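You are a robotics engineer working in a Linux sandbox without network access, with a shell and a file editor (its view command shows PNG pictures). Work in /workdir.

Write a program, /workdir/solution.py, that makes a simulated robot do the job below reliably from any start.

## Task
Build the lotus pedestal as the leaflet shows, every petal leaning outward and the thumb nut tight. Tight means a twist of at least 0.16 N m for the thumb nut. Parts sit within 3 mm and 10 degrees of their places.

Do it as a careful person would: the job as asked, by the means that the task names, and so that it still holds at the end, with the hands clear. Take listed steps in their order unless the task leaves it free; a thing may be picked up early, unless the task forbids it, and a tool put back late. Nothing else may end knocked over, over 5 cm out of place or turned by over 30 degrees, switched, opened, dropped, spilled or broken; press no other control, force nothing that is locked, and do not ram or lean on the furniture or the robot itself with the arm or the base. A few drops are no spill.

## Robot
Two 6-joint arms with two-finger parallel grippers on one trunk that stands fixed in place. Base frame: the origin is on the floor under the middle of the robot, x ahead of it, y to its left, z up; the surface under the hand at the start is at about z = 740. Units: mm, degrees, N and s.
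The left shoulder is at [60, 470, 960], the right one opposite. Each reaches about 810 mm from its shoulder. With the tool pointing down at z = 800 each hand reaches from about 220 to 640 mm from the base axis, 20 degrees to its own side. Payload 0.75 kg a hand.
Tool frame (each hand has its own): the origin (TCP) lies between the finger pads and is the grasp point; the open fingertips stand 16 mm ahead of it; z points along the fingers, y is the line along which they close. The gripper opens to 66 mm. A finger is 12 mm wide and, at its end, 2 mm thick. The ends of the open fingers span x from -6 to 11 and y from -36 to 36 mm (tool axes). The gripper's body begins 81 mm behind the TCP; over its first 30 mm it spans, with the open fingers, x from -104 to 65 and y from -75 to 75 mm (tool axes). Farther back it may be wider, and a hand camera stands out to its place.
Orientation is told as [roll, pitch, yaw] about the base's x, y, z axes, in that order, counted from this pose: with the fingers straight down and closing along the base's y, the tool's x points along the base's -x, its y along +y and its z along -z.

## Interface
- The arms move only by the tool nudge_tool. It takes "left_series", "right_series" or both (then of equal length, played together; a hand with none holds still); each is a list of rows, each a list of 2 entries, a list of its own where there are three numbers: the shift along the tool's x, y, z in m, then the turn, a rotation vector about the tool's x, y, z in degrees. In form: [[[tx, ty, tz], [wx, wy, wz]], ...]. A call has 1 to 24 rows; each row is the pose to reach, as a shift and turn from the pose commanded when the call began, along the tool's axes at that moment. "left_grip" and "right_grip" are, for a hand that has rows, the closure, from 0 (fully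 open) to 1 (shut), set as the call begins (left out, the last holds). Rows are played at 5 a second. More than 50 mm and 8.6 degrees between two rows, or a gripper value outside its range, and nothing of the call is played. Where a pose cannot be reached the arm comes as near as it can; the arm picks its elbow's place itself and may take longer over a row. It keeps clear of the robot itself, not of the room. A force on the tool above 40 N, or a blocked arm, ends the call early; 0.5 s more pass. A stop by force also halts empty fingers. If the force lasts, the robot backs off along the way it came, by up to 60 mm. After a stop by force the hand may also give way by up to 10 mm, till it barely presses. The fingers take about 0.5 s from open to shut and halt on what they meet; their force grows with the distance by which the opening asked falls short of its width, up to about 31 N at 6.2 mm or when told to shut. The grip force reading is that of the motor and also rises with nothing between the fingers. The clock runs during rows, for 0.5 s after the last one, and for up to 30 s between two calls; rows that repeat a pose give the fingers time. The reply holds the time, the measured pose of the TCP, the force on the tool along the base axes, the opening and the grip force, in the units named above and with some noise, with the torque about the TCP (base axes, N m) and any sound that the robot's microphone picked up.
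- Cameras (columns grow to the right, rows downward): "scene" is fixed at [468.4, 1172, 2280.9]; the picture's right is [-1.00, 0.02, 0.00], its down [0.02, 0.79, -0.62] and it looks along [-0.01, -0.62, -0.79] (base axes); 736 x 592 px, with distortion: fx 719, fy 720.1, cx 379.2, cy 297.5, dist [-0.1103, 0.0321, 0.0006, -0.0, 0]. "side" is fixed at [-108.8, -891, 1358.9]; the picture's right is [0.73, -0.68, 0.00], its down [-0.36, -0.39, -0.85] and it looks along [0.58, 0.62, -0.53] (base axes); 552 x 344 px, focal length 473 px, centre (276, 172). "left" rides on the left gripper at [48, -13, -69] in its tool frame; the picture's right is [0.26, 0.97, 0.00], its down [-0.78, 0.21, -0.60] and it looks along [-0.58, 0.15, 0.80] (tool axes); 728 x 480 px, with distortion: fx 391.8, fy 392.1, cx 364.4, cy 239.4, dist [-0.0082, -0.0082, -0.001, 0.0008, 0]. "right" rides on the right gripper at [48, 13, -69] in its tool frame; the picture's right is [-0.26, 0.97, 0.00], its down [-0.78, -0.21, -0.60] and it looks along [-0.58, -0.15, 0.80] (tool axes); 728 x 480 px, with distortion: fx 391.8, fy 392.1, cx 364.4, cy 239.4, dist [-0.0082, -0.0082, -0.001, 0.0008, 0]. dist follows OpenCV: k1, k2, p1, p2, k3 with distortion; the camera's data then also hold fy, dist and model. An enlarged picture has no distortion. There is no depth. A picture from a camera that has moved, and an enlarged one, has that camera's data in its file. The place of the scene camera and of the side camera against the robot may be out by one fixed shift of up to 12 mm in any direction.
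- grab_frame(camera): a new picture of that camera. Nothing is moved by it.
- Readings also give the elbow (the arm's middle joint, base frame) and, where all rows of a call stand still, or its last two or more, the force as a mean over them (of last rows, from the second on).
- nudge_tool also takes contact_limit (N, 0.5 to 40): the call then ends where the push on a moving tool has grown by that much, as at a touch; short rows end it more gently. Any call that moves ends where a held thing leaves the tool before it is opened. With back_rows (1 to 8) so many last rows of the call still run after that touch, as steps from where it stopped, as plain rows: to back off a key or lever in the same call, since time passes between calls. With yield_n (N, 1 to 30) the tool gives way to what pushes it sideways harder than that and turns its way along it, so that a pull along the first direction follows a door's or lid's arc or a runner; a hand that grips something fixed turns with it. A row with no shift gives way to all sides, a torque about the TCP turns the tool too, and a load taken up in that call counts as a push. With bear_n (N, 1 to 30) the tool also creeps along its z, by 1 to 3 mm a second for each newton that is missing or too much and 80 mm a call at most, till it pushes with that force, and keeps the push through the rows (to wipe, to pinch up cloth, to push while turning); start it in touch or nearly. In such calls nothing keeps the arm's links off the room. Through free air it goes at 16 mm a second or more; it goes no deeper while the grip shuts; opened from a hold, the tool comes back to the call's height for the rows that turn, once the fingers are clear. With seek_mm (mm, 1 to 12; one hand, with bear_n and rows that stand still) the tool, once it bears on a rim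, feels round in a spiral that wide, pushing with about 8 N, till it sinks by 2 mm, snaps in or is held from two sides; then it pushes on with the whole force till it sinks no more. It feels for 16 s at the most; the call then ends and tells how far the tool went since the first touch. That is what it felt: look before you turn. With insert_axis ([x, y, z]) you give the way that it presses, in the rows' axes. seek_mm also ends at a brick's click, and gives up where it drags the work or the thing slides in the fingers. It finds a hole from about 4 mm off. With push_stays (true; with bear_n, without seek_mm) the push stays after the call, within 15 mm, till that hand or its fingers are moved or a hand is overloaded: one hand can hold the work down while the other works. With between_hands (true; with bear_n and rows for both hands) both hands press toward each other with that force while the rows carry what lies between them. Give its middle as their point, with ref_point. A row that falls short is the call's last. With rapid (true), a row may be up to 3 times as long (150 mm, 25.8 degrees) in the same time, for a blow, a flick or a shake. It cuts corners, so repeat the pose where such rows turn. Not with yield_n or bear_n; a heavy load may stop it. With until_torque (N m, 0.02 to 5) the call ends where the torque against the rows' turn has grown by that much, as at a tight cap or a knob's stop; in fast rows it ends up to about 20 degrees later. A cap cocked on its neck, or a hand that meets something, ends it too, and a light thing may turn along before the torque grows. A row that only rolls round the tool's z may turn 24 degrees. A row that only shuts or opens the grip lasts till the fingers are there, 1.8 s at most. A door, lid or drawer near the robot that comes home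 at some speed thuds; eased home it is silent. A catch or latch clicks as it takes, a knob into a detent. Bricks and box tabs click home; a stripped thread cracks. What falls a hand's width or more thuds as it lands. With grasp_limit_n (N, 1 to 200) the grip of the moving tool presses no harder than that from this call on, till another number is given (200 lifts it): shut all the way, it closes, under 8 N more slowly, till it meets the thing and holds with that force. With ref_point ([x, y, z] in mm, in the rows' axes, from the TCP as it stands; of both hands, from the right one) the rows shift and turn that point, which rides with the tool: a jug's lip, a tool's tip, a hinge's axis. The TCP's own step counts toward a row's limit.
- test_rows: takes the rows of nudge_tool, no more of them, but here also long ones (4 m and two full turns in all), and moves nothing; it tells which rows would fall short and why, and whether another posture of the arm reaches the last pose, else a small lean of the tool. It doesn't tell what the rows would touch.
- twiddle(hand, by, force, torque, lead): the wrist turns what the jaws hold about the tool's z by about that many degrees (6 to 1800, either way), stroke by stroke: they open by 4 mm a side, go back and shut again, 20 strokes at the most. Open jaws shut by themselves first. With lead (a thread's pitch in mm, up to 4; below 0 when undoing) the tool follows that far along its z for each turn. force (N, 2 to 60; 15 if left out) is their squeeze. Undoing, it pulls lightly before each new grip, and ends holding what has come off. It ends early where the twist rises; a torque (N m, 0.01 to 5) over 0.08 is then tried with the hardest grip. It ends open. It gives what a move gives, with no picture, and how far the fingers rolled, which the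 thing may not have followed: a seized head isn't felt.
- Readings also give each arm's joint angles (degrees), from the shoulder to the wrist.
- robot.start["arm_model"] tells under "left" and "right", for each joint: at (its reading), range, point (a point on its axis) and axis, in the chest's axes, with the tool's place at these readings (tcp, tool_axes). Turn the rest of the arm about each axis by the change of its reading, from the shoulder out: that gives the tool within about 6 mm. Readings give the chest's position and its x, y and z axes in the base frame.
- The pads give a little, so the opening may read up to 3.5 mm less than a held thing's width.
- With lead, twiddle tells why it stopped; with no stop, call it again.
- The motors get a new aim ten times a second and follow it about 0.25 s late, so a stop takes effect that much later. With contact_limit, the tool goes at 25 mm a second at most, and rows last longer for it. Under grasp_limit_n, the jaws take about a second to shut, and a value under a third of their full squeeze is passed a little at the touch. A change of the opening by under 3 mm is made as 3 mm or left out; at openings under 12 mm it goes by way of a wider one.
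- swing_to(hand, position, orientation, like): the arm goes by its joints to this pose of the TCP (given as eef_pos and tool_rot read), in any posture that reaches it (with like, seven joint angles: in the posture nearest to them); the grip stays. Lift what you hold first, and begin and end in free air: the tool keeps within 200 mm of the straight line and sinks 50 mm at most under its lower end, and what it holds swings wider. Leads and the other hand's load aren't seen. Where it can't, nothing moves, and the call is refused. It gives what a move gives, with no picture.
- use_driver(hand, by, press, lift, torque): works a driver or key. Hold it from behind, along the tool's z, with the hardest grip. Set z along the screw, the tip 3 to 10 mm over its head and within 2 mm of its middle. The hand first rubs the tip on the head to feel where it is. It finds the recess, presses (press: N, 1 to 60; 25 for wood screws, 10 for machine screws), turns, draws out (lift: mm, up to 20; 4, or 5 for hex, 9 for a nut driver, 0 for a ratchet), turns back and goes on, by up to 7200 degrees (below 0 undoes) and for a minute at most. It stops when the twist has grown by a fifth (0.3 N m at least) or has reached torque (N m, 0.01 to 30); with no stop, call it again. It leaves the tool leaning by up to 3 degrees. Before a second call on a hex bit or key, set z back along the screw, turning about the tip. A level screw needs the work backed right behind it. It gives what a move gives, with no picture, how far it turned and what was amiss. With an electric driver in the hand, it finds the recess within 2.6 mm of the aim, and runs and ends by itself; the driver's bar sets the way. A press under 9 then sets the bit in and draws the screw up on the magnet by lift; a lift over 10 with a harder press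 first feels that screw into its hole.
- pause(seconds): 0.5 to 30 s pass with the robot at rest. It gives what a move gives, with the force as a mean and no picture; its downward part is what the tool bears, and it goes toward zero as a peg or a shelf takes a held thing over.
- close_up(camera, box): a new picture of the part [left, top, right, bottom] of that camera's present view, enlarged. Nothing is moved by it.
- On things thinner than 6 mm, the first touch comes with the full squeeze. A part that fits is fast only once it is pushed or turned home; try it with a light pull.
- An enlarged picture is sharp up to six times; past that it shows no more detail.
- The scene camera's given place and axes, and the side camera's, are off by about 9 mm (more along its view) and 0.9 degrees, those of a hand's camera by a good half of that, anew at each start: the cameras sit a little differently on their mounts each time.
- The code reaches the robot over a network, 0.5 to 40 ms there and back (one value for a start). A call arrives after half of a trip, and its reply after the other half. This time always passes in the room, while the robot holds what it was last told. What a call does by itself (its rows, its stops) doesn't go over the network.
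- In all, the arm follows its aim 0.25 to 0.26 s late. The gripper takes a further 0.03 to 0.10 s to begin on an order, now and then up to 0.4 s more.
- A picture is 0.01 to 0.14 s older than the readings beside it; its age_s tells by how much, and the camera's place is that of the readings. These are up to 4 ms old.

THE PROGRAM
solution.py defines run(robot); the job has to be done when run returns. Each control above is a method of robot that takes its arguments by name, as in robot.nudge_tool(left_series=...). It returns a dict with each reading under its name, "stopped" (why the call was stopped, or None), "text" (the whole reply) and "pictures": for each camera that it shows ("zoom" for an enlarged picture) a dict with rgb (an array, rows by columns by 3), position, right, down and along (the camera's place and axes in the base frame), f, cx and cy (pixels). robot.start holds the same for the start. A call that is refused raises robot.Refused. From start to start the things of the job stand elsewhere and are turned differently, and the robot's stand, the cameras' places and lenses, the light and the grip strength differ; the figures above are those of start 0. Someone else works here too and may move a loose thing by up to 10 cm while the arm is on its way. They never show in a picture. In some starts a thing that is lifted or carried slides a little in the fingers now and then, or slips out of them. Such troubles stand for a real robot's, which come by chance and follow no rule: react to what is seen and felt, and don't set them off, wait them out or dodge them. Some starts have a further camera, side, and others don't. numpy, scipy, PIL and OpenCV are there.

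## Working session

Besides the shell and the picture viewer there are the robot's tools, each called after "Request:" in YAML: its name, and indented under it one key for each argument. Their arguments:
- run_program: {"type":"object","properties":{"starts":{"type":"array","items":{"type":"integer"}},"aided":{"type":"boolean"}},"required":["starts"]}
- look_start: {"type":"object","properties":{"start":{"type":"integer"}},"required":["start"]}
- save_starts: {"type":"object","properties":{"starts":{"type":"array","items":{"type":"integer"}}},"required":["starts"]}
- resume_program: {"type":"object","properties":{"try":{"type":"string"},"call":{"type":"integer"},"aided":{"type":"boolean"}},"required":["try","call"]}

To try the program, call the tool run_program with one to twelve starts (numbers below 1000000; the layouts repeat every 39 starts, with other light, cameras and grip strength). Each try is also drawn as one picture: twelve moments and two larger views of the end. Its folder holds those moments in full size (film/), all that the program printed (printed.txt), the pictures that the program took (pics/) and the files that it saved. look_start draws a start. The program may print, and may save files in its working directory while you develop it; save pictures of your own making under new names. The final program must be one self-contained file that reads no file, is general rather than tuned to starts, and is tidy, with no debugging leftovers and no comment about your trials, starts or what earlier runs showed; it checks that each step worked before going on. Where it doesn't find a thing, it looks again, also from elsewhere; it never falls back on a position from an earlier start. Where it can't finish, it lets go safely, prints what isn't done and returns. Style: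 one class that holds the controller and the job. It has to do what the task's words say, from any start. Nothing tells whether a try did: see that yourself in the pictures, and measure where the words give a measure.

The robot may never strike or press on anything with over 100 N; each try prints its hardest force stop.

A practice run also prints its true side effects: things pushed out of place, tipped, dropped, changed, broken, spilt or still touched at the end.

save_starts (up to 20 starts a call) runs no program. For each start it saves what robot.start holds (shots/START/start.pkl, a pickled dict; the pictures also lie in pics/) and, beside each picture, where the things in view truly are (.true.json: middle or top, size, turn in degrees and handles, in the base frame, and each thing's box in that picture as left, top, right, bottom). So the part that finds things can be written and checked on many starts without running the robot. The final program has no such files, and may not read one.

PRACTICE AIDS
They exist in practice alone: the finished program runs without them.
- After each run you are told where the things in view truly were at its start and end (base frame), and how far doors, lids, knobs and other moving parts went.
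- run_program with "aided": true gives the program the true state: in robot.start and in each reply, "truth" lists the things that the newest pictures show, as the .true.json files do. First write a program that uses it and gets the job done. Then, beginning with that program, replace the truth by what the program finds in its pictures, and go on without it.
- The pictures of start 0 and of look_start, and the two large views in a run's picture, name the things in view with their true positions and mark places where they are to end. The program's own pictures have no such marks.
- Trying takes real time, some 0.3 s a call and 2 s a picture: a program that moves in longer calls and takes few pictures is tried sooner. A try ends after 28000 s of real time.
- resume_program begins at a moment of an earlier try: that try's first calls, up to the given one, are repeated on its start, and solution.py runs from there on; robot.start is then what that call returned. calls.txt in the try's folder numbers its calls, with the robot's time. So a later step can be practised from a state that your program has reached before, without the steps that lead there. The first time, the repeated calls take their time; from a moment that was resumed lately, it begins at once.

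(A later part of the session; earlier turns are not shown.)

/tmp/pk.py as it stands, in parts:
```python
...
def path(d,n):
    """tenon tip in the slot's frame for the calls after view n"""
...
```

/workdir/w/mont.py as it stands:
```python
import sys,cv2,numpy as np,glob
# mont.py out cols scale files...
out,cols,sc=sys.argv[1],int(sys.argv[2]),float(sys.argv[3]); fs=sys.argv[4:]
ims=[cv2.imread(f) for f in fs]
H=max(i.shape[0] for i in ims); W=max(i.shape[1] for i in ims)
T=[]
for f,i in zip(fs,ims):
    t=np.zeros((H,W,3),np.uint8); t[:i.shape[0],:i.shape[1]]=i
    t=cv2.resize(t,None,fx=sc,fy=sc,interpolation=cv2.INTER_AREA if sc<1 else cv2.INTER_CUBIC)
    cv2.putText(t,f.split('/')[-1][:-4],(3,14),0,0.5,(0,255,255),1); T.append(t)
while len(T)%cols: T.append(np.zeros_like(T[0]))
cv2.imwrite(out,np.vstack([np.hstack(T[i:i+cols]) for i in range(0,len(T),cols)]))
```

Request:
run_program:
  starts: [94,95,97,63]

```text
start 94: the program ran to its end; ended at 1679 s after 1085 calls; force stops 0; side effects: none; picture: runs/040_start94/film.png
truly, at the start (base frame, mm): pedestal base middle [433.0, 64.0, 844.0], turned -57.0 degrees; petal skirt middle [369.0, 249.0, 755.0], turned -179.0 degrees; ribbed bead middle [451.0, 363.0, 751.0], turned -69.0 degrees; flower plate middle [460.0, -110.0, 748.0], turned -90.0 degrees; wide petal ring middle [393.0, -251.0, 754.0], turned 3.0 degrees; narrow petal ring middle [374.0, 466.0, 753.0], turned 94.0 degrees; stamen collar middle [340.0, -100.0, 746.0], turned 5.0 degrees; seed pod middle [555.0, -446.0, 757.0], turned 131.0 degrees; large petal middle [573.0, 514.0, 759.0], turned -80.0 degrees; large petal middle [717.0, 432.0, 746.0], turned 88.0 degrees; large petal middle [505.0, 370.0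, 754.0], turned -174.0 degrees; large petal middle [592.0, 622.0, 746.0], turned 175.0 degrees; large petal middle [467.0, 259.0, 746.0], turned 156.0 degrees; large petal middle [453.0, 568.0, 746.0], turned 83.0 degrees; small petal middle [578.0, -223.0, 777.0], turned -180.0 degrees; small petal middle [728.0, -242.0, 746.0], turned -78.0 degrees
truly, at the end (base frame, mm): pedestal base middle [391.0, -78.0, 844.0], turned -60.0 degrees; petal skirt middle [391.0, -78.0, 781.0], turned -132.0 degrees; ribbed bead middle [392.0, -79.0, 807.0], turned -103.0 degrees; flower plate middle [392.0, -79.0, 826.0], turned -144.0 degrees; wide petal ring middle [392.0, -78.0, 849.0], turned -60.0 degrees; narrow petal ring middle [392.0, -78.0, 876.0], turned 0.0 degrees; stamen collar middle [391.0, -79.0, 895.0], turned 101.0 degrees; seed pod middle [392.0, -79.0, 917.0], turned 158.0 degrees; large petal middle [364.0, -30.0, 872.0], turned 120.0 degrees; large petal middle [419.0, -126.0, 872.0], turned -60.0 degrees; large petal middle [447.0, -78.0, 872.0], turned 0.0 degrees; large petal middle [336.0, -78.0, 872.0], turned -180.0 degrees; large petal middle [419.0, -30.0, 872.0], turned 60.0 degrees; large petal middle [364.0, -126.0, 872.0], turned -120.0 degrees; small petal middle [424.0, -59.0, 896.0], turned 30.0 degrees; small petal middle [391.0, -41.0, 896.0], turned 90.0 degrees
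Setback at 201 s: the ribbed bead isn't where it was.
Setback at 870 s: the grip on the narrow petal ring failed.
Setback at 877 s: the narrow petal ring isn't where it was.
Setback at 1000 s: the small petal isn't where it was.
Setback at 1377 s: the small petal isn't where it was.
Setback at 1491 s: the seed pod isn't where it was.
Built; the thumb nut took 0.27 N m.

start 95: the program ran to its end; ended at 2250 s after 1463 calls; force stops 0; side effects: none; picture: runs/040_start95/film.png
truly, at the start (base frame, mm): pedestal base middle [500.0, 60.0, 844.0], turned -60.0 degrees; petal skirt middle [486.0, 338.0, 755.0], turned -93.0 degrees; ribbed bead middle [427.0, 220.0, 751.0], turned -100.0 degrees; flower plate middle [514.0, -112.0, 748.0], turned -95.0 degrees; wide petal ring middle [507.0, -231.0, 754.0], turned -100.0 degrees; narrow petal ring middle [425.0, 501.0, 753.0], turned -131.0 degrees; stamen collar middle [397.0, -190.0, 746.0], turned -124.0 degrees; seed pod middle [544.0, -485.0, 757.0], turned -129.0 degrees; large petal middle [500.0, 588.0, 746.0], turned -96.0 degrees; large petal middle [576.0, 400.0, 746.0], turned -68.0 degrees; large petal middle [627.0, 321.0, 781.0], turned 176.0 degrees; large petal middle [769.0, 439.0, 746.0], turned 98.0 degrees; large petal middle [615.0, 572.0, 746.0], turned -163.0 degrees; large petal middle [697.0, 316.0, 781.0], turned 176.0 degrees; small petal middle [761.0, -362.0, 746.0], turned -95.0 degrees; small petal middle [569.0, -312.0, 746.0], turned 49.0 degrees
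truly, at the end (base frame, mm): pedestal base middle [452.0, -95.0, 844.0], turned 19.0 degrees; petal skirt middle [452.0, -94.0, 781.0], turned -78.0 degrees; ribbed bead middle [452.0, -95.0, 807.0], turned -71.0 degrees; flower plate middle [453.0, -95.0, 826.0], turned 54.0 degrees; wide petal ring middle [452.0, -95.0, 849.0], turned -40.0 degrees; narrow petal ring middle [452.0, -95.0, 876.0], turned -99.0 degrees; stamen collar middle [452.0, -95.0, 895.0], turned -32.0 degrees; seed pod middle [452.0, -94.0, 917.0], turned -140.0 degrees; large petal middle [495.0, -130.0, 872.0], turned -40.0 degrees; large petal middle [400.0, -113.0, 872.0], turned -160.0 degrees; large petal middle [410.0, -59.0, 872.0], turned 140.0 degrees; large petal middle [504.0, -75.0, 872.0], turned 20.0 degrees; large petal middle [443.0, -149.0, 872.0], turned -100.0 degrees; large petal middle [462.0, -40.0, 872.0], turned 80.0 degrees; small petal middle [439.0, -59.0, 896.0], turned 111.0 degrees; small petal middle [428.0, -124.0, 896.0], turned -129.0 degrees
Setback at 424 s: the large petal slipped.
Setback at 435 s: the large petal isn't where it was.
Setback at 442 s: the large petal isn't where it was.
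Setback at 504 s: the large petal isn't where it was.
Setback at 520 s: the large petal isn't where it was.
Setback at 611 s: the large petal isn't where it was.
Setback at 896 s: the large petal slipped.
Setback at 966 s: the large petal isn't where it was.
Setback at 1206 s: the small petal isn't down in its slot.
Setback at 1262 s: the slot is taken.
Setback at 1299 s: the small petal missed its slot.
Setback at 1338 s: the small petal missed its slot.
Setback at 1456 s: the slot is taken.
Setback at 1926 s: the thumb nut slipped.
Built; the thumb nut took 0.27 N m.

start 97: the program ran to its end; ended at 1779 s after 1165 calls; force stops 0; side effects: none; picture: runs/040_start97/film.png
truly, at the start (base frame, mm): pedestal base middle [450.0, 60.0, 844.0], turned -60.0 degrees; petal skirt middle [450.0, 235.0, 755.0], turned -90.0 degrees; ribbed bead middle [516.0, 384.0, 751.0], turned -109.0 degrees; flower plate middle [485.0, -111.0, 748.0], turned -89.0 degrees; wide petal ring middle [478.0, -225.0, 754.0], turned -86.0 degrees; narrow petal ring middle [477.0, 631.0, 753.0], turned 8.0 degrees; stamen collar middle [384.0, -231.0, 746.0], turned 109.0 degrees; seed pod middle [447.0, -433.0, 757.0], turned -8.0 degrees; large petal middle [347.0, 435.0, 746.0], turned 166.0 degrees; large petal middle [393.0, 575.0, 746.0], turned 40.0 degrees; large petal middle [391.0, 337.0, 746.0], turned -20.0 degrees; large petal middle [696.0, 539.0, 746.0], turned 129.0 degrees; large petal middle [685.0, 411.0, 764.0], turned -140.0 degrees; large petal middle [670.0, 333.0, 781.0], turned -176.0 degrees; small petal middle [471.0, -371.0, 746.0], turned -42.0 degrees; small petal middle [646.0, -190.0, 756.0], turned -106.0 degrees
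truly, at the end (base frame, mm): pedestal base middle [401.0, -66.0, 844.0], turned 25.0 degrees; petal skirt middle [401.0, -66.0, 781.0], turned -36.0 degrees; ribbed bead middle [402.0, -66.0, 807.0], turned -147.0 degrees; flower plate middle [401.0, -66.0, 826.0], turned -43.0 degrees; wide petal ring middle [401.0, -66.0, 849.0], turned -93.0 degrees; narrow petal ring middle [401.0, -66.0, 876.0], turned -153.0 degrees; stamen collar middle [402.0, -66.0, 895.0], turned -34.0 degrees; seed pod middle [401.0, -67.0, 917.0], turned -4.0 degrees; large petal middle [352.0, -92.0, 872.0], turned -153.0 degrees; large petal middle [448.0, -96.0, 872.0], turned -33.0 degrees; large petal middle [399.0, -122.0, 872.0], turned -93.0 degrees; large petal middle [404.0, -11.0, 872.0], turned 87.0 degrees; large petal middle [451.0, -41.0, 872.0], turned 27.0 degrees; large petal middle [355.0, -36.0, 872.0], turned 147.0 degrees; small petal middle [422.0, -35.0, 896.0], turned 57.0 degrees; small petal middle [364.0, -65.0, 896.0], turned 177.0 degrees
Setback at 185 s: the ribbed bead isn't where it was.
Setback at 193 s: the ribbed bead isn't where it was.
Setback at 904 s: the small petal slipped.
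Setback at 975 s: the small petal slipped.
Setback at 1150 s: the grip on the small petal failed.
Built; the thumb nut took 0.26 N m.

start 63: the program ran to its end; ended at 1681 s after 1103 calls; force stops 0; side effects: none; picture: runs/040_start63/film.png
truly, at the start (base frame, mm): pedestal base middle [367.0, -61.0, 844.0], turned -99.0 degrees; petal skirt middle [418.0, 162.0, 755.0], turned -88.0 degrees; ribbed bead middle [419.0, 396.0, 751.0], turned -30.0 degrees; flower plate middle [410.0, -210.0, 748.0], turned -90.0 degrees; wide petal ring middle [433.0, -322.0, 754.0], turned -94.0 degrees; narrow petal ring middle [575.0, 463.0, 753.0], turned -29.0 degrees; stamen collar middle [330.0, -215.0, 746.0], turned -80.0 degrees; seed pod middle [317.0, -405.0, 757.0], turned -95.0 degrees; large petal middle [321.0, 276.0, 746.0], turned 177.0 degrees; large petal middle [523.0, 305.0, 781.0], turned -180.0 degrees; large petal middle [665.0, 243.0, 746.0], turned -100.0 degrees; large petal middle [331.0, 433.0, 746.0], turned 65.0 degrees; large petal middle [644.0, 352.0, 757.0], turned 157.0 degrees; large petal middle [269.0, 164.0, 746.0], turned -142.0 degrees; small petal middle [628.0, -263.0, 746.0], turned 86.0 degrees; small petal middle [460.0, -476.0, 746.0], turned 27.0 degrees
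truly, at the end (base frame, mm): pedestal base middle [360.0, -53.0, 844.0], turned -60.0 degrees; petal skirt middle [360.0, -53.0, 781.0], turned 168.0 degrees; ribbed bead middle [360.0, -53.0, 807.0], turned 50.0 degrees; flower plate middle [360.0, -53.0, 826.0], turned -65.0 degrees; wide petal ring middle [360.0, -53.0, 849.0], turned -60.0 degrees; narrow petal ring middle [360.0, -53.0, 876.0], turned -180.0 degrees; stamen collar middle [360.0, -53.0, 895.0], turned 170.0 degrees; seed pod middle [360.0, -53.0, 917.0], turned -133.0 degrees; large petal middle [388.0, -101.0, 872.0], turned -60.0 degrees; large petal middle [305.0, -53.0, 872.0], turned -180.0 degrees; large petal middle [333.0, -5.0, 872.0], turned 120.0 degrees; large petal middle [333.0, -101.0, 872.0], turned -120.0 degrees; large petal middle [388.0, -5.0, 872.0], turned 60.0 degrees; large petal middle [416.0, -53.0, 872.0], turned 0.0 degrees; small petal middle [328.0, -72.0, 896.0], turned -150.0 degrees; small petal middle [393.0, -34.0, 896.0], turned 30.0 degrees
Setback at 348 s: the grip on the large petal failed.
Setback at 361 s: the large petal isn't where it was.
Built; the thumb nut took 0.27 N m.
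```

```bash
cd /workdir && cat w/ends.py | head -40; cat w/tops.py | head -30; cat w/seq.py; ls runs/040_start95 runs/040_start95/film
```

```text
import sys,glob,os,cv2,numpy as np,json
ims=[]
for d in sorted(glob.glob(f'/workdir/runs/{sys.argv[1]}_start*'),key=lambda d:int(d.split('start')[1])):
    ps=sorted([p for p in glob.glob(d+'/pics/*.png') if 'zoom' in p],key=lambda p:int(os.path.basename(p).split('_')[0]))
    im=cv2.imread(ps[-1]); im=np.clip((im/255.)**0.7*255,0,255).astype(np.uint8); im=cv2.resize(im,(640,int(640*im.shape[0]/im.shape[1])))
    im=cv2.copyMakeBorder(im,0,max(0,424-im.shape[0]),0,0,0)[:424]
    cv2.putText(im,os.path.basename(d)+' '+os.path.basename(ps[-1]),(4,18),0,.6,(0,255,255),2); ims.append(im)
while len(ims)%3: ims.append(np.zeros_like(ims[0]))
cv2.imwrite('/tmp/m.png',np.vstack([np.hstack(ims[i:i+3]) for i in range(0,len(ims),3)]))
import sys,glob,os,cv2,numpy as np,json
ims=[]
for d in sorted(glob.glob(f'/workdir/runs/{sys.argv[1]}_start*'),key=lambda d:int(d.split('start')[1])):
    ps=sorted(glob.glob(d+'/pics/*.png'),key=lambda p:int(os.path.basename(p).split('_')[0]))[::-1]
    pick=None
    for p in ps:
        j=json.load(open(p[:-4]+'.json')); e=j['position']
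        if 1000<e[2]<1075 and abs(e[1]+50)<130 and j['along'][2]<-0.7 and abs(e[0]-390)<130: pick=p; break
    im=cv2.imread(pick); im=np.clip((im/255.)**0.6*255,0,255).astype(np.uint8); im=cv2.resize(im,(640,422))
    cv2.putText(im,os.path.basename(d)+' '+os.path.basename(pick),(4,18),0,.6,(0,255,255),2); ims.append(im)
while len(ims)%3: ims.append(np.zeros_like(ims[0]))
cv2.imwrite('/tmp/m.png',np.vstack([np.hstack(ims[i:i+3]) for i in range(0,len(ims),3)]))
import sys,os,subprocess
# seq.py run t0 t1 cols scale : the pictures that a try took between two times
d='runs/'+sys.argv[1]; t0,t1=map(float,sys.argv[2:4])
calls=[l.split() for l in open(d+'/calls.txt')]; calls=[c for c in calls if c[3] in('close_up','grab_frame')]
pics=sorted([f for f in os.listdir(d+'/pics') if f.endswith('png') and not f.startswith('000')],key=lambda f:int(f.split('_')[0]))
print(len(calls),len(pics))
sel=[(c,p) for c,p in zip(calls,pics) if t0<=float(c[1])<=t1]
print([(c[0],c[1],p) for c,p in sel])
subprocess.run(['python3','w/mont.py','/tmp/m.png',sys.argv[4],sys.argv[5]]+[d+'/pics/'+p for c,p in sel])
runs/040_start95:
calls.txt
film
film.png
pics
printed.txt
solution.py

runs/040_start95/film:
00_0s.png
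01_53s.png
02_111s.png
03_215s.png
04_335s.png
05_520s.png
06_758s.png
07_931s.png
08_1151s.png
09_1492s.png
10_1840s.png
11_2250s.png
```

```bash
cd /workdir && python3 w/ends.py 040 && cp /tmp/m.png /tmp/e.png && python3 w/tops.py 040 && cp /tmp/m.png /tmp/t.png && python3 w/seq.py 040_start95 1170 1470 6 0.42
```

```text
385 385
[('734', '1172.0', '791_zoom.png'), ('736', '1177.0', '793_zoom.png'), ('740', '1183.8', '797_zoom.png'), ('743', '1192.0', '800_zoom.png'), ('747', '1195.7', '804_zoom.png'), ('750', '1198.2', '807_zoom.png'), ('752', '1201.5', '809_zoom.png'), ('754', '1206.2', '811_zoom.png'), ('757', '1210.2', '814_right.png'), ('759', '1213.2', '817_zoom.png'), ('766', '1220.7', '824_zoom.png'), ('769', '1230.6', '827_zoom.png'), ('777', '1238.6', '835_zoom.png'), ('779', '1242.3', '837_zoom.png'), ('780', '1242.3', '838_right.png'), ('784', '1251.4', '842_zoom.png'), ('787', '1260.6', '845_zoom.png'), ('791', '1265.3', '849_zoom.png'), ('792', '1265.4', '850_right.png'), ('796', '1270.2', '854_zoom.png'), ('798', '1274.2', '856_zoom.png'), ('824', '1302.2', '883_zoom.png'), ('825', '1302.2', '884_right.png'), ('829', '1307.3', '888_zoom.png'), ('831', '1312.2', '890_zoom.png'), ('864', '1352.9', '924_left.png'), ('866', '1355.5', '926_left.png'), ('868', '1358.9', '928_zoom.png'), ('876', '1367.0', '936_zoom.png'), ('880', '1378.5', '940_zoom.png'), ('887', '1385.2', '947_zoom.png'), ('890', '1391.6', '950_zoom.png'), ('894', '1400.3', '954_zoom.png'), ('896', '1403.7', '956_zoom.png'), ('902', '1408.9', '962_zoom.png'), ('905', '1412.0', '965_zoom.png'), ('907', '1417.0', '968_right.png'), ('909', '1419.8', '970_zoom.png'), ('915', '1425.8', '976_zoom.png'), ('918', '1434.5', '979_zoom.png'), ('925', '1442.6', '986_zoom.png'), ('927', '1444.2', '988_zoom.png'),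 ('931', '1451.8', '992_zoom.png'), ('933', '1455.2', '994_zoom.png'), ('937', '1459.3', '998_zoom.png'), ('941', '1466.3', '1002_zoom.png'), ('943', '1469.7', '1004_zoom.png')]
```

View /tmp/t.png

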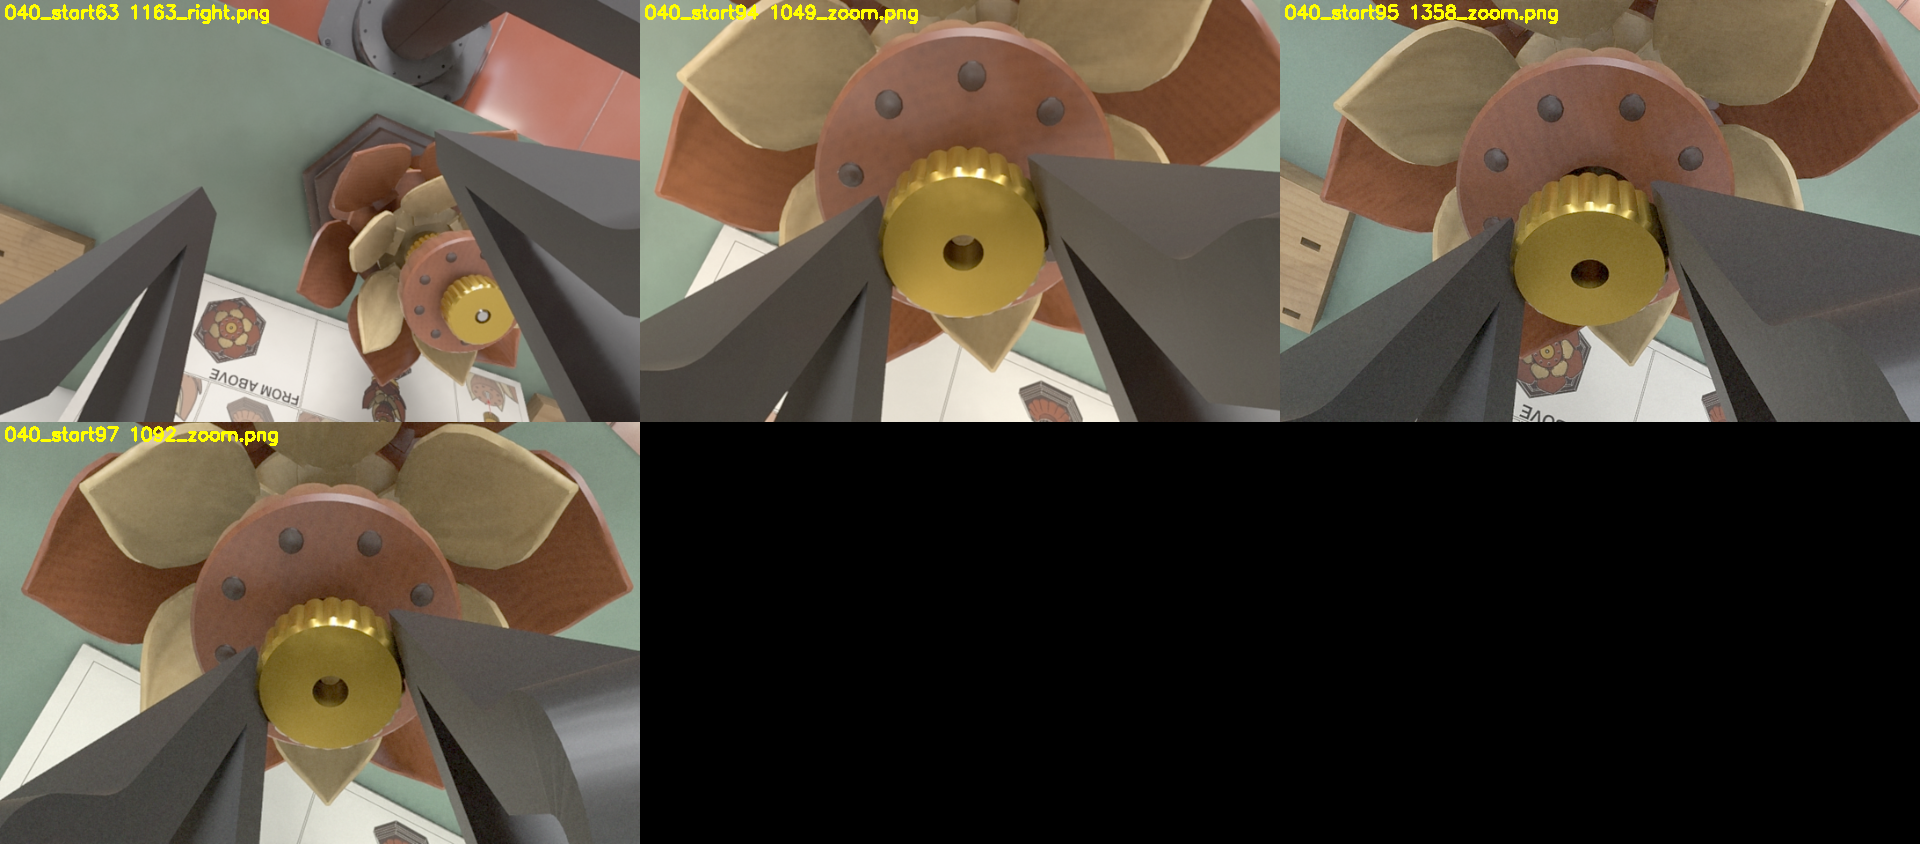

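View /tmp/e.png

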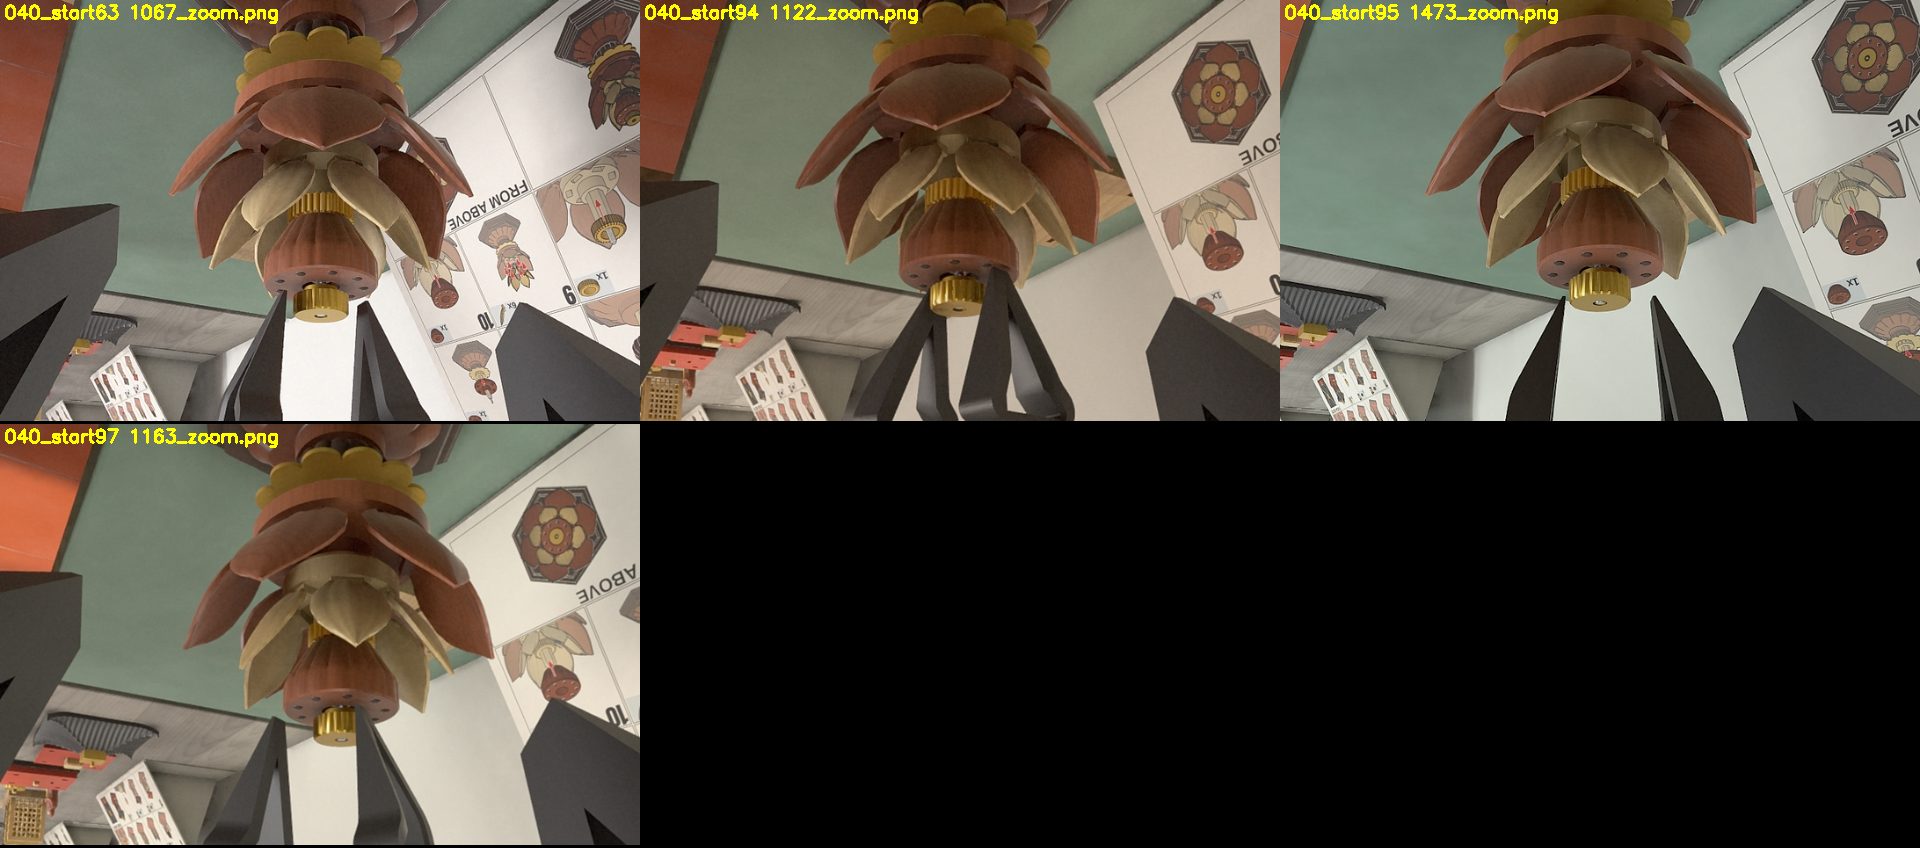

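View /tmp/m.png

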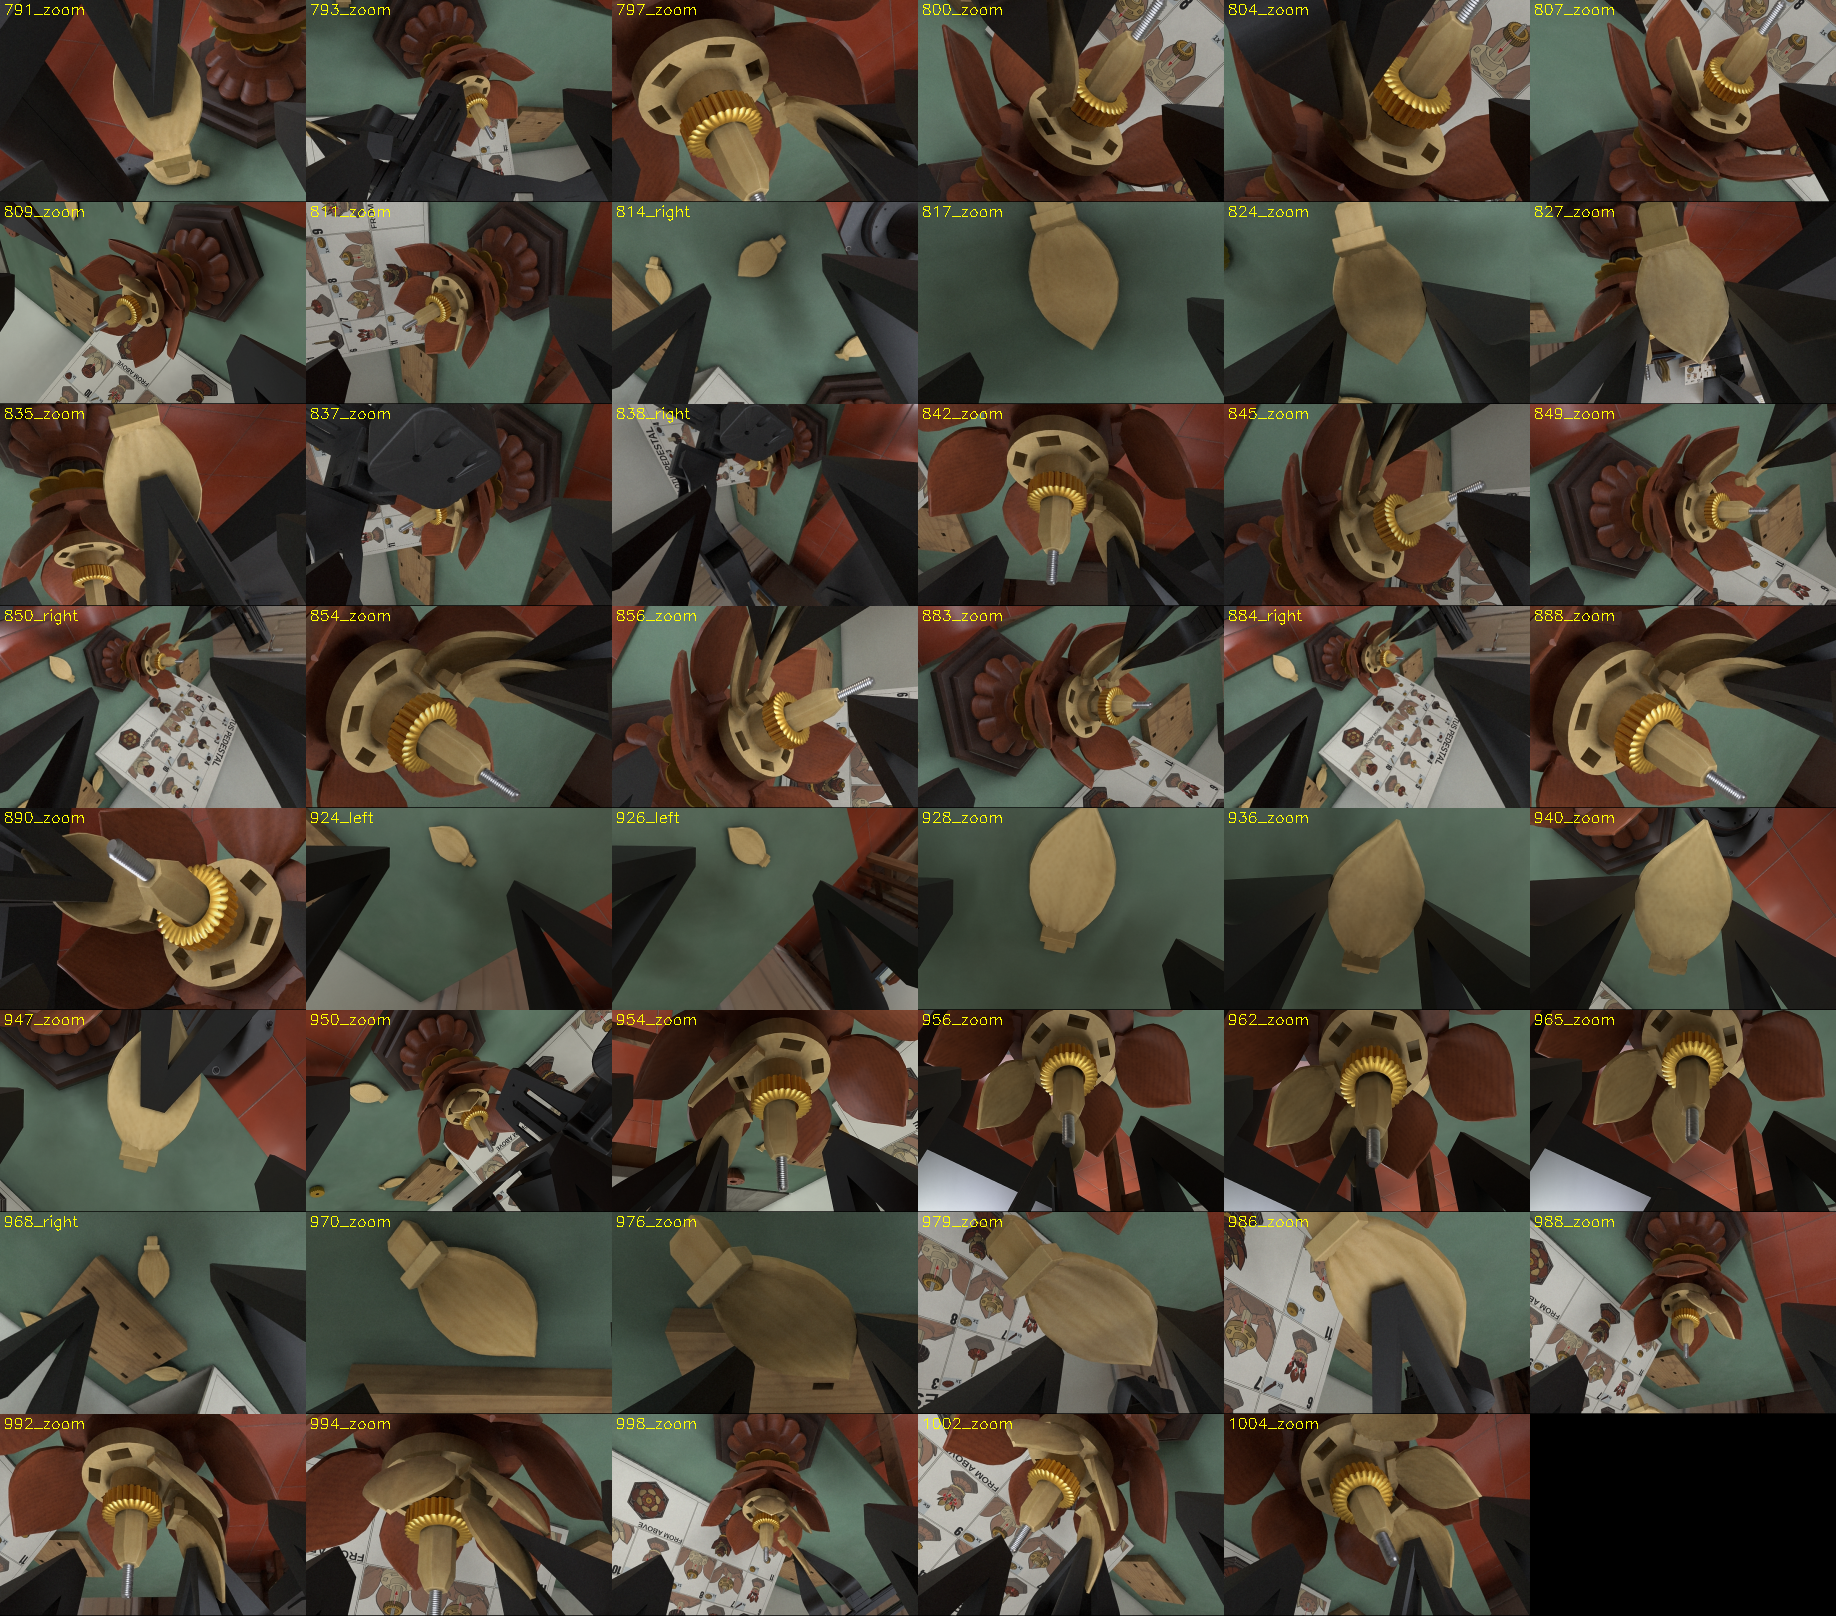

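```bash
cd /workdir; nproc; for d in runs/040_* runs/037_* runs/036_*; do python3 - "$d" <<'E'
import sys,os,glob,time
d=sys.argv[1]
fs=glob.glob(d+'/pics/*')+glob.glob(d+'/*.*')
ts=[os.path.getmtime(f) for f in fs]
print(d,time.strftime('%H:%M:%S',time.gmtime(min(ts))),time.strftime('%H:%M:%S',time.gmtime(max(ts))),len(glob.glob(d+'/pics/*.png')), sum(1 for _ in open(d+'/calls.txt')))
E
done; ps aux --sort=-%cpu | head -5; uptime
```

```text
2
runs/040_start63 00:00:00 03:01:35 302 1103
runs/040_start94 00:00:00 03:02:53 298 1085
runs/040_start95 00:00:00 03:15:55 389 1463
runs/040_start97 00:00:00 03:04:01 303 1165
runs/037_start51 00:00:00 01:14:10 342 1219
runs/037_start52 00:00:00 01:05:02 285 1039
runs/037_start53 00:00:00 01:06:13 291 1112
runs/037_start54 00:00:00 01:24:29 342 1392
runs/037_start55 00:00:00 01:26:52 448 1410
runs/037_start56 00:00:00 01:10:15 322 1089
runs/037_start57 00:00:00 00:58:43 254 956
runs/037_start58 00:00:00 01:17:47 560 1491
runs/037_start59 00:00:00 01:09:39 331 1185
runs/037_start60 00:00:00 01:17:16 353 1222
runs/037_start61 00:00:00 01:06:11 293 1057
runs/037_start62 00:00:00 01:32:09 486 1616
runs/036_start39 00:00:00 23:39:28 285 1060
runs/036_start40 00:00:00 23:45:41 314 1182
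runs/036_start41 00:00:00 23:50:04 362 1264
runs/036_start42 00:00:00 23:44:30 326 1161
runs/036_start43 00:00:00 23:40:44 311 1086
runs/036_start44 00:00:00 00:00:33 381 1410
runs/036_start45 00:00:00 23:47:50 324 1239
runs/036_start46 00:00:00 23:49:47 344 1300
runs/036_start47 00:00:00 23:40:31 287 1057
runs/036_start48 00:00:00 23:45:35 306 1181
runs/036_start49 00:00:00 23:47:13 335 1207
runs/036_start50 00:00:00 23:37:06 278 1022
USER       PID %CPU %MEM    VSZ   RSS TTY      STAT START   TIME COMMAND
agent    20229  1.3  0.0   6052  3256 ?        S    03:18   0:00 bash /dev/fd/3
root         1  0.6  0.3  68964 15660 ?        S<Ll Dec25   8:25 /process_api --firecracker-init --addr 0.0.0.0:2024 --max-ws-buffer-size 32768 --block-local-connections --log-vsock-port 5002 --control-vsock-port 5001 --listen-vsock-port 2024 --tcp-readiness-only --auth-required
root      3104  0.6  0.0      0     0 ?        I    Dec25   7:27 [kdamond.0]
 03:18:18 up 20:17,  0 users,  load average: 0.00, 0.02, 0.09
```

```bash
cd /workdir && python3 w/mont.py /tmp/m.png 3 0.9 runs/040_start95/pics/{804,807,811,842,845,854,856,888,890}_zoom.png; python3 - <<'E'
import cv2,numpy as np
im=cv2.imread('/tmp/m.png'); cv2.imwrite('/tmp/m.png',np.clip((im/255.)**0.65*255,0,255).astype(np.uint8))
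E
sed -n 795,826p runs/040_start95/calls.txt | cut -c1-200; grep -n "def locate_base" -A42 src/j_stack.py
```

```text
795 1270.2 s nudge_tool
796 1270.2 s close_up
797 1274.2 s nudge_tool
798 1274.2 s close_up
799 1275.7 s nudge_tool
800 1276.4 s nudge_tool
801 1277.1 s nudge_tool
802 1278.7 s nudge_tool
803 1279.8 s nudge_tool
804 1280.5 s nudge_tool
805 1281.2 s nudge_tool
806 1282.7 s nudge_tool
807 1283.8 s nudge_tool
808 1284.5 s nudge_tool
809 1285.2 s nudge_tool
810 1286.8 s nudge_tool
811 1287.9 s nudge_tool
812 1288.6 s nudge_tool
813 1289.3 s nudge_tool
814 1290.8 s nudge_tool
815 1292.0 s nudge_tool
816 1292.9 s nudge_tool
817 1293.8 s nudge_tool
818 1295.3 s nudge_tool
819 1296.4 s nudge_tool
820 1297.9 s nudge_tool
821 1299.0 s nudge_tool
822 1300.0 s pause
823 1302.1 s nudge_tool
824 1302.2 s close_up
825 1302.2 s grab_frame
826 1304.0 s nudge_tool
40:    def locate_base(self, arm, view=None):
41-        """Brings the base's pose up to date from where the arm watches it, and seeks it if it was moved."""
42-        whole, others = self.assembly(), self.shapes(self.built())
43-        holder = self.other(arm)
44-        others += [(holder.load.kind.shape, self.tool(holder) @ holder.load.hold)] if holder.load else []
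45-        view = view or self.look(arm, self.base_frame())
46-        found = fit_across([view], whole, self.base.pose, [5, 5, 1.5, 0.4, 0.4, 4], others)
47-        if found.support < 0.62:
48-            guesses = [(whole, self.base.pose @ turn(Z * yaw), ON_A_LEVEL) for yaw in range(-180, 180, 6)]
49-            wide = self.look(arm)
50-            sought = best_match([wide], guesses if self.built(*PETALS) else guesses[25:35], 130, [], tried=8)
51-            found = sought if sought and sought.support > found.support + 0.05 else found
52-            need(found.support > 0.5, "the base isn't to be seen")
53-        self.put_base(upright([*found.pose[:2, 3], TABLE], bearing(found.pose[:2, 0])))
54-        return view
55-
56-    def true_view(self, view, things, others=()):
57-        """Corrects a view's camera so that it sees built things where they are known to be.
58-
59-        Petals have play in their slots, so they count only where too little else shows.
60-        """
61-        rigid = [thing for thing in things if not is_one_of(thing.kind, PETALS)]
62-        for chosen, reach in ((rigid, 0), (things, 0), (rigid, 10)):
63-            whole = Record(shape=joined([(thing.kind.shape, thing.seat) for thing in chosen]), tint=None)
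64-            middle = shift(carry(self.base.pose, whole.shape.points).mean(0) * [0, 0, 1] - Z * TABLE)
65-            whole.shape = joined([(whole.shape, inverse(middle))])
66-            pose, screens = self.base.pose @ middle, [*self.shapes(chosen), *others]
67-            guess = slide(view, whole.shape, pose, reach, screens)[0] if reach else pose
68-            found = fit_across([view], whole, guess, [3, 3, 2.5, 0.5, 0.5, 1.5], screens)
69-            if found.support > 0.5:
70-                view.pose, view.error = pose @ inverse(found.pose) @ view.pose, 0.35
71-                break
72-        return found.support
73-
74-    def threading(self, arm, kind, hold, width):
75-        """The best way to lower a part so held over the post, or None."""
76-        level, obstacles = LEVELS[kind.name], self.obstacles()
77-        seats = [upright(Z * level, yaw) for yaw in range(0, 360, 60 if kind.period == 60 else 12)]
78-        raised = self.base.pose @ shift(Z * (POST_TOP + 14 - level))
79-        options = [Record(cost=0.0, seat=seat, pose=raised @ seat @ inverse(hold)) for seat in seats]
80-        best = None
81-        for option in self.ranked(arm, options)[:7]:
82-            seated = self.base.pose @ option.seat @ inverse(hold)
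```

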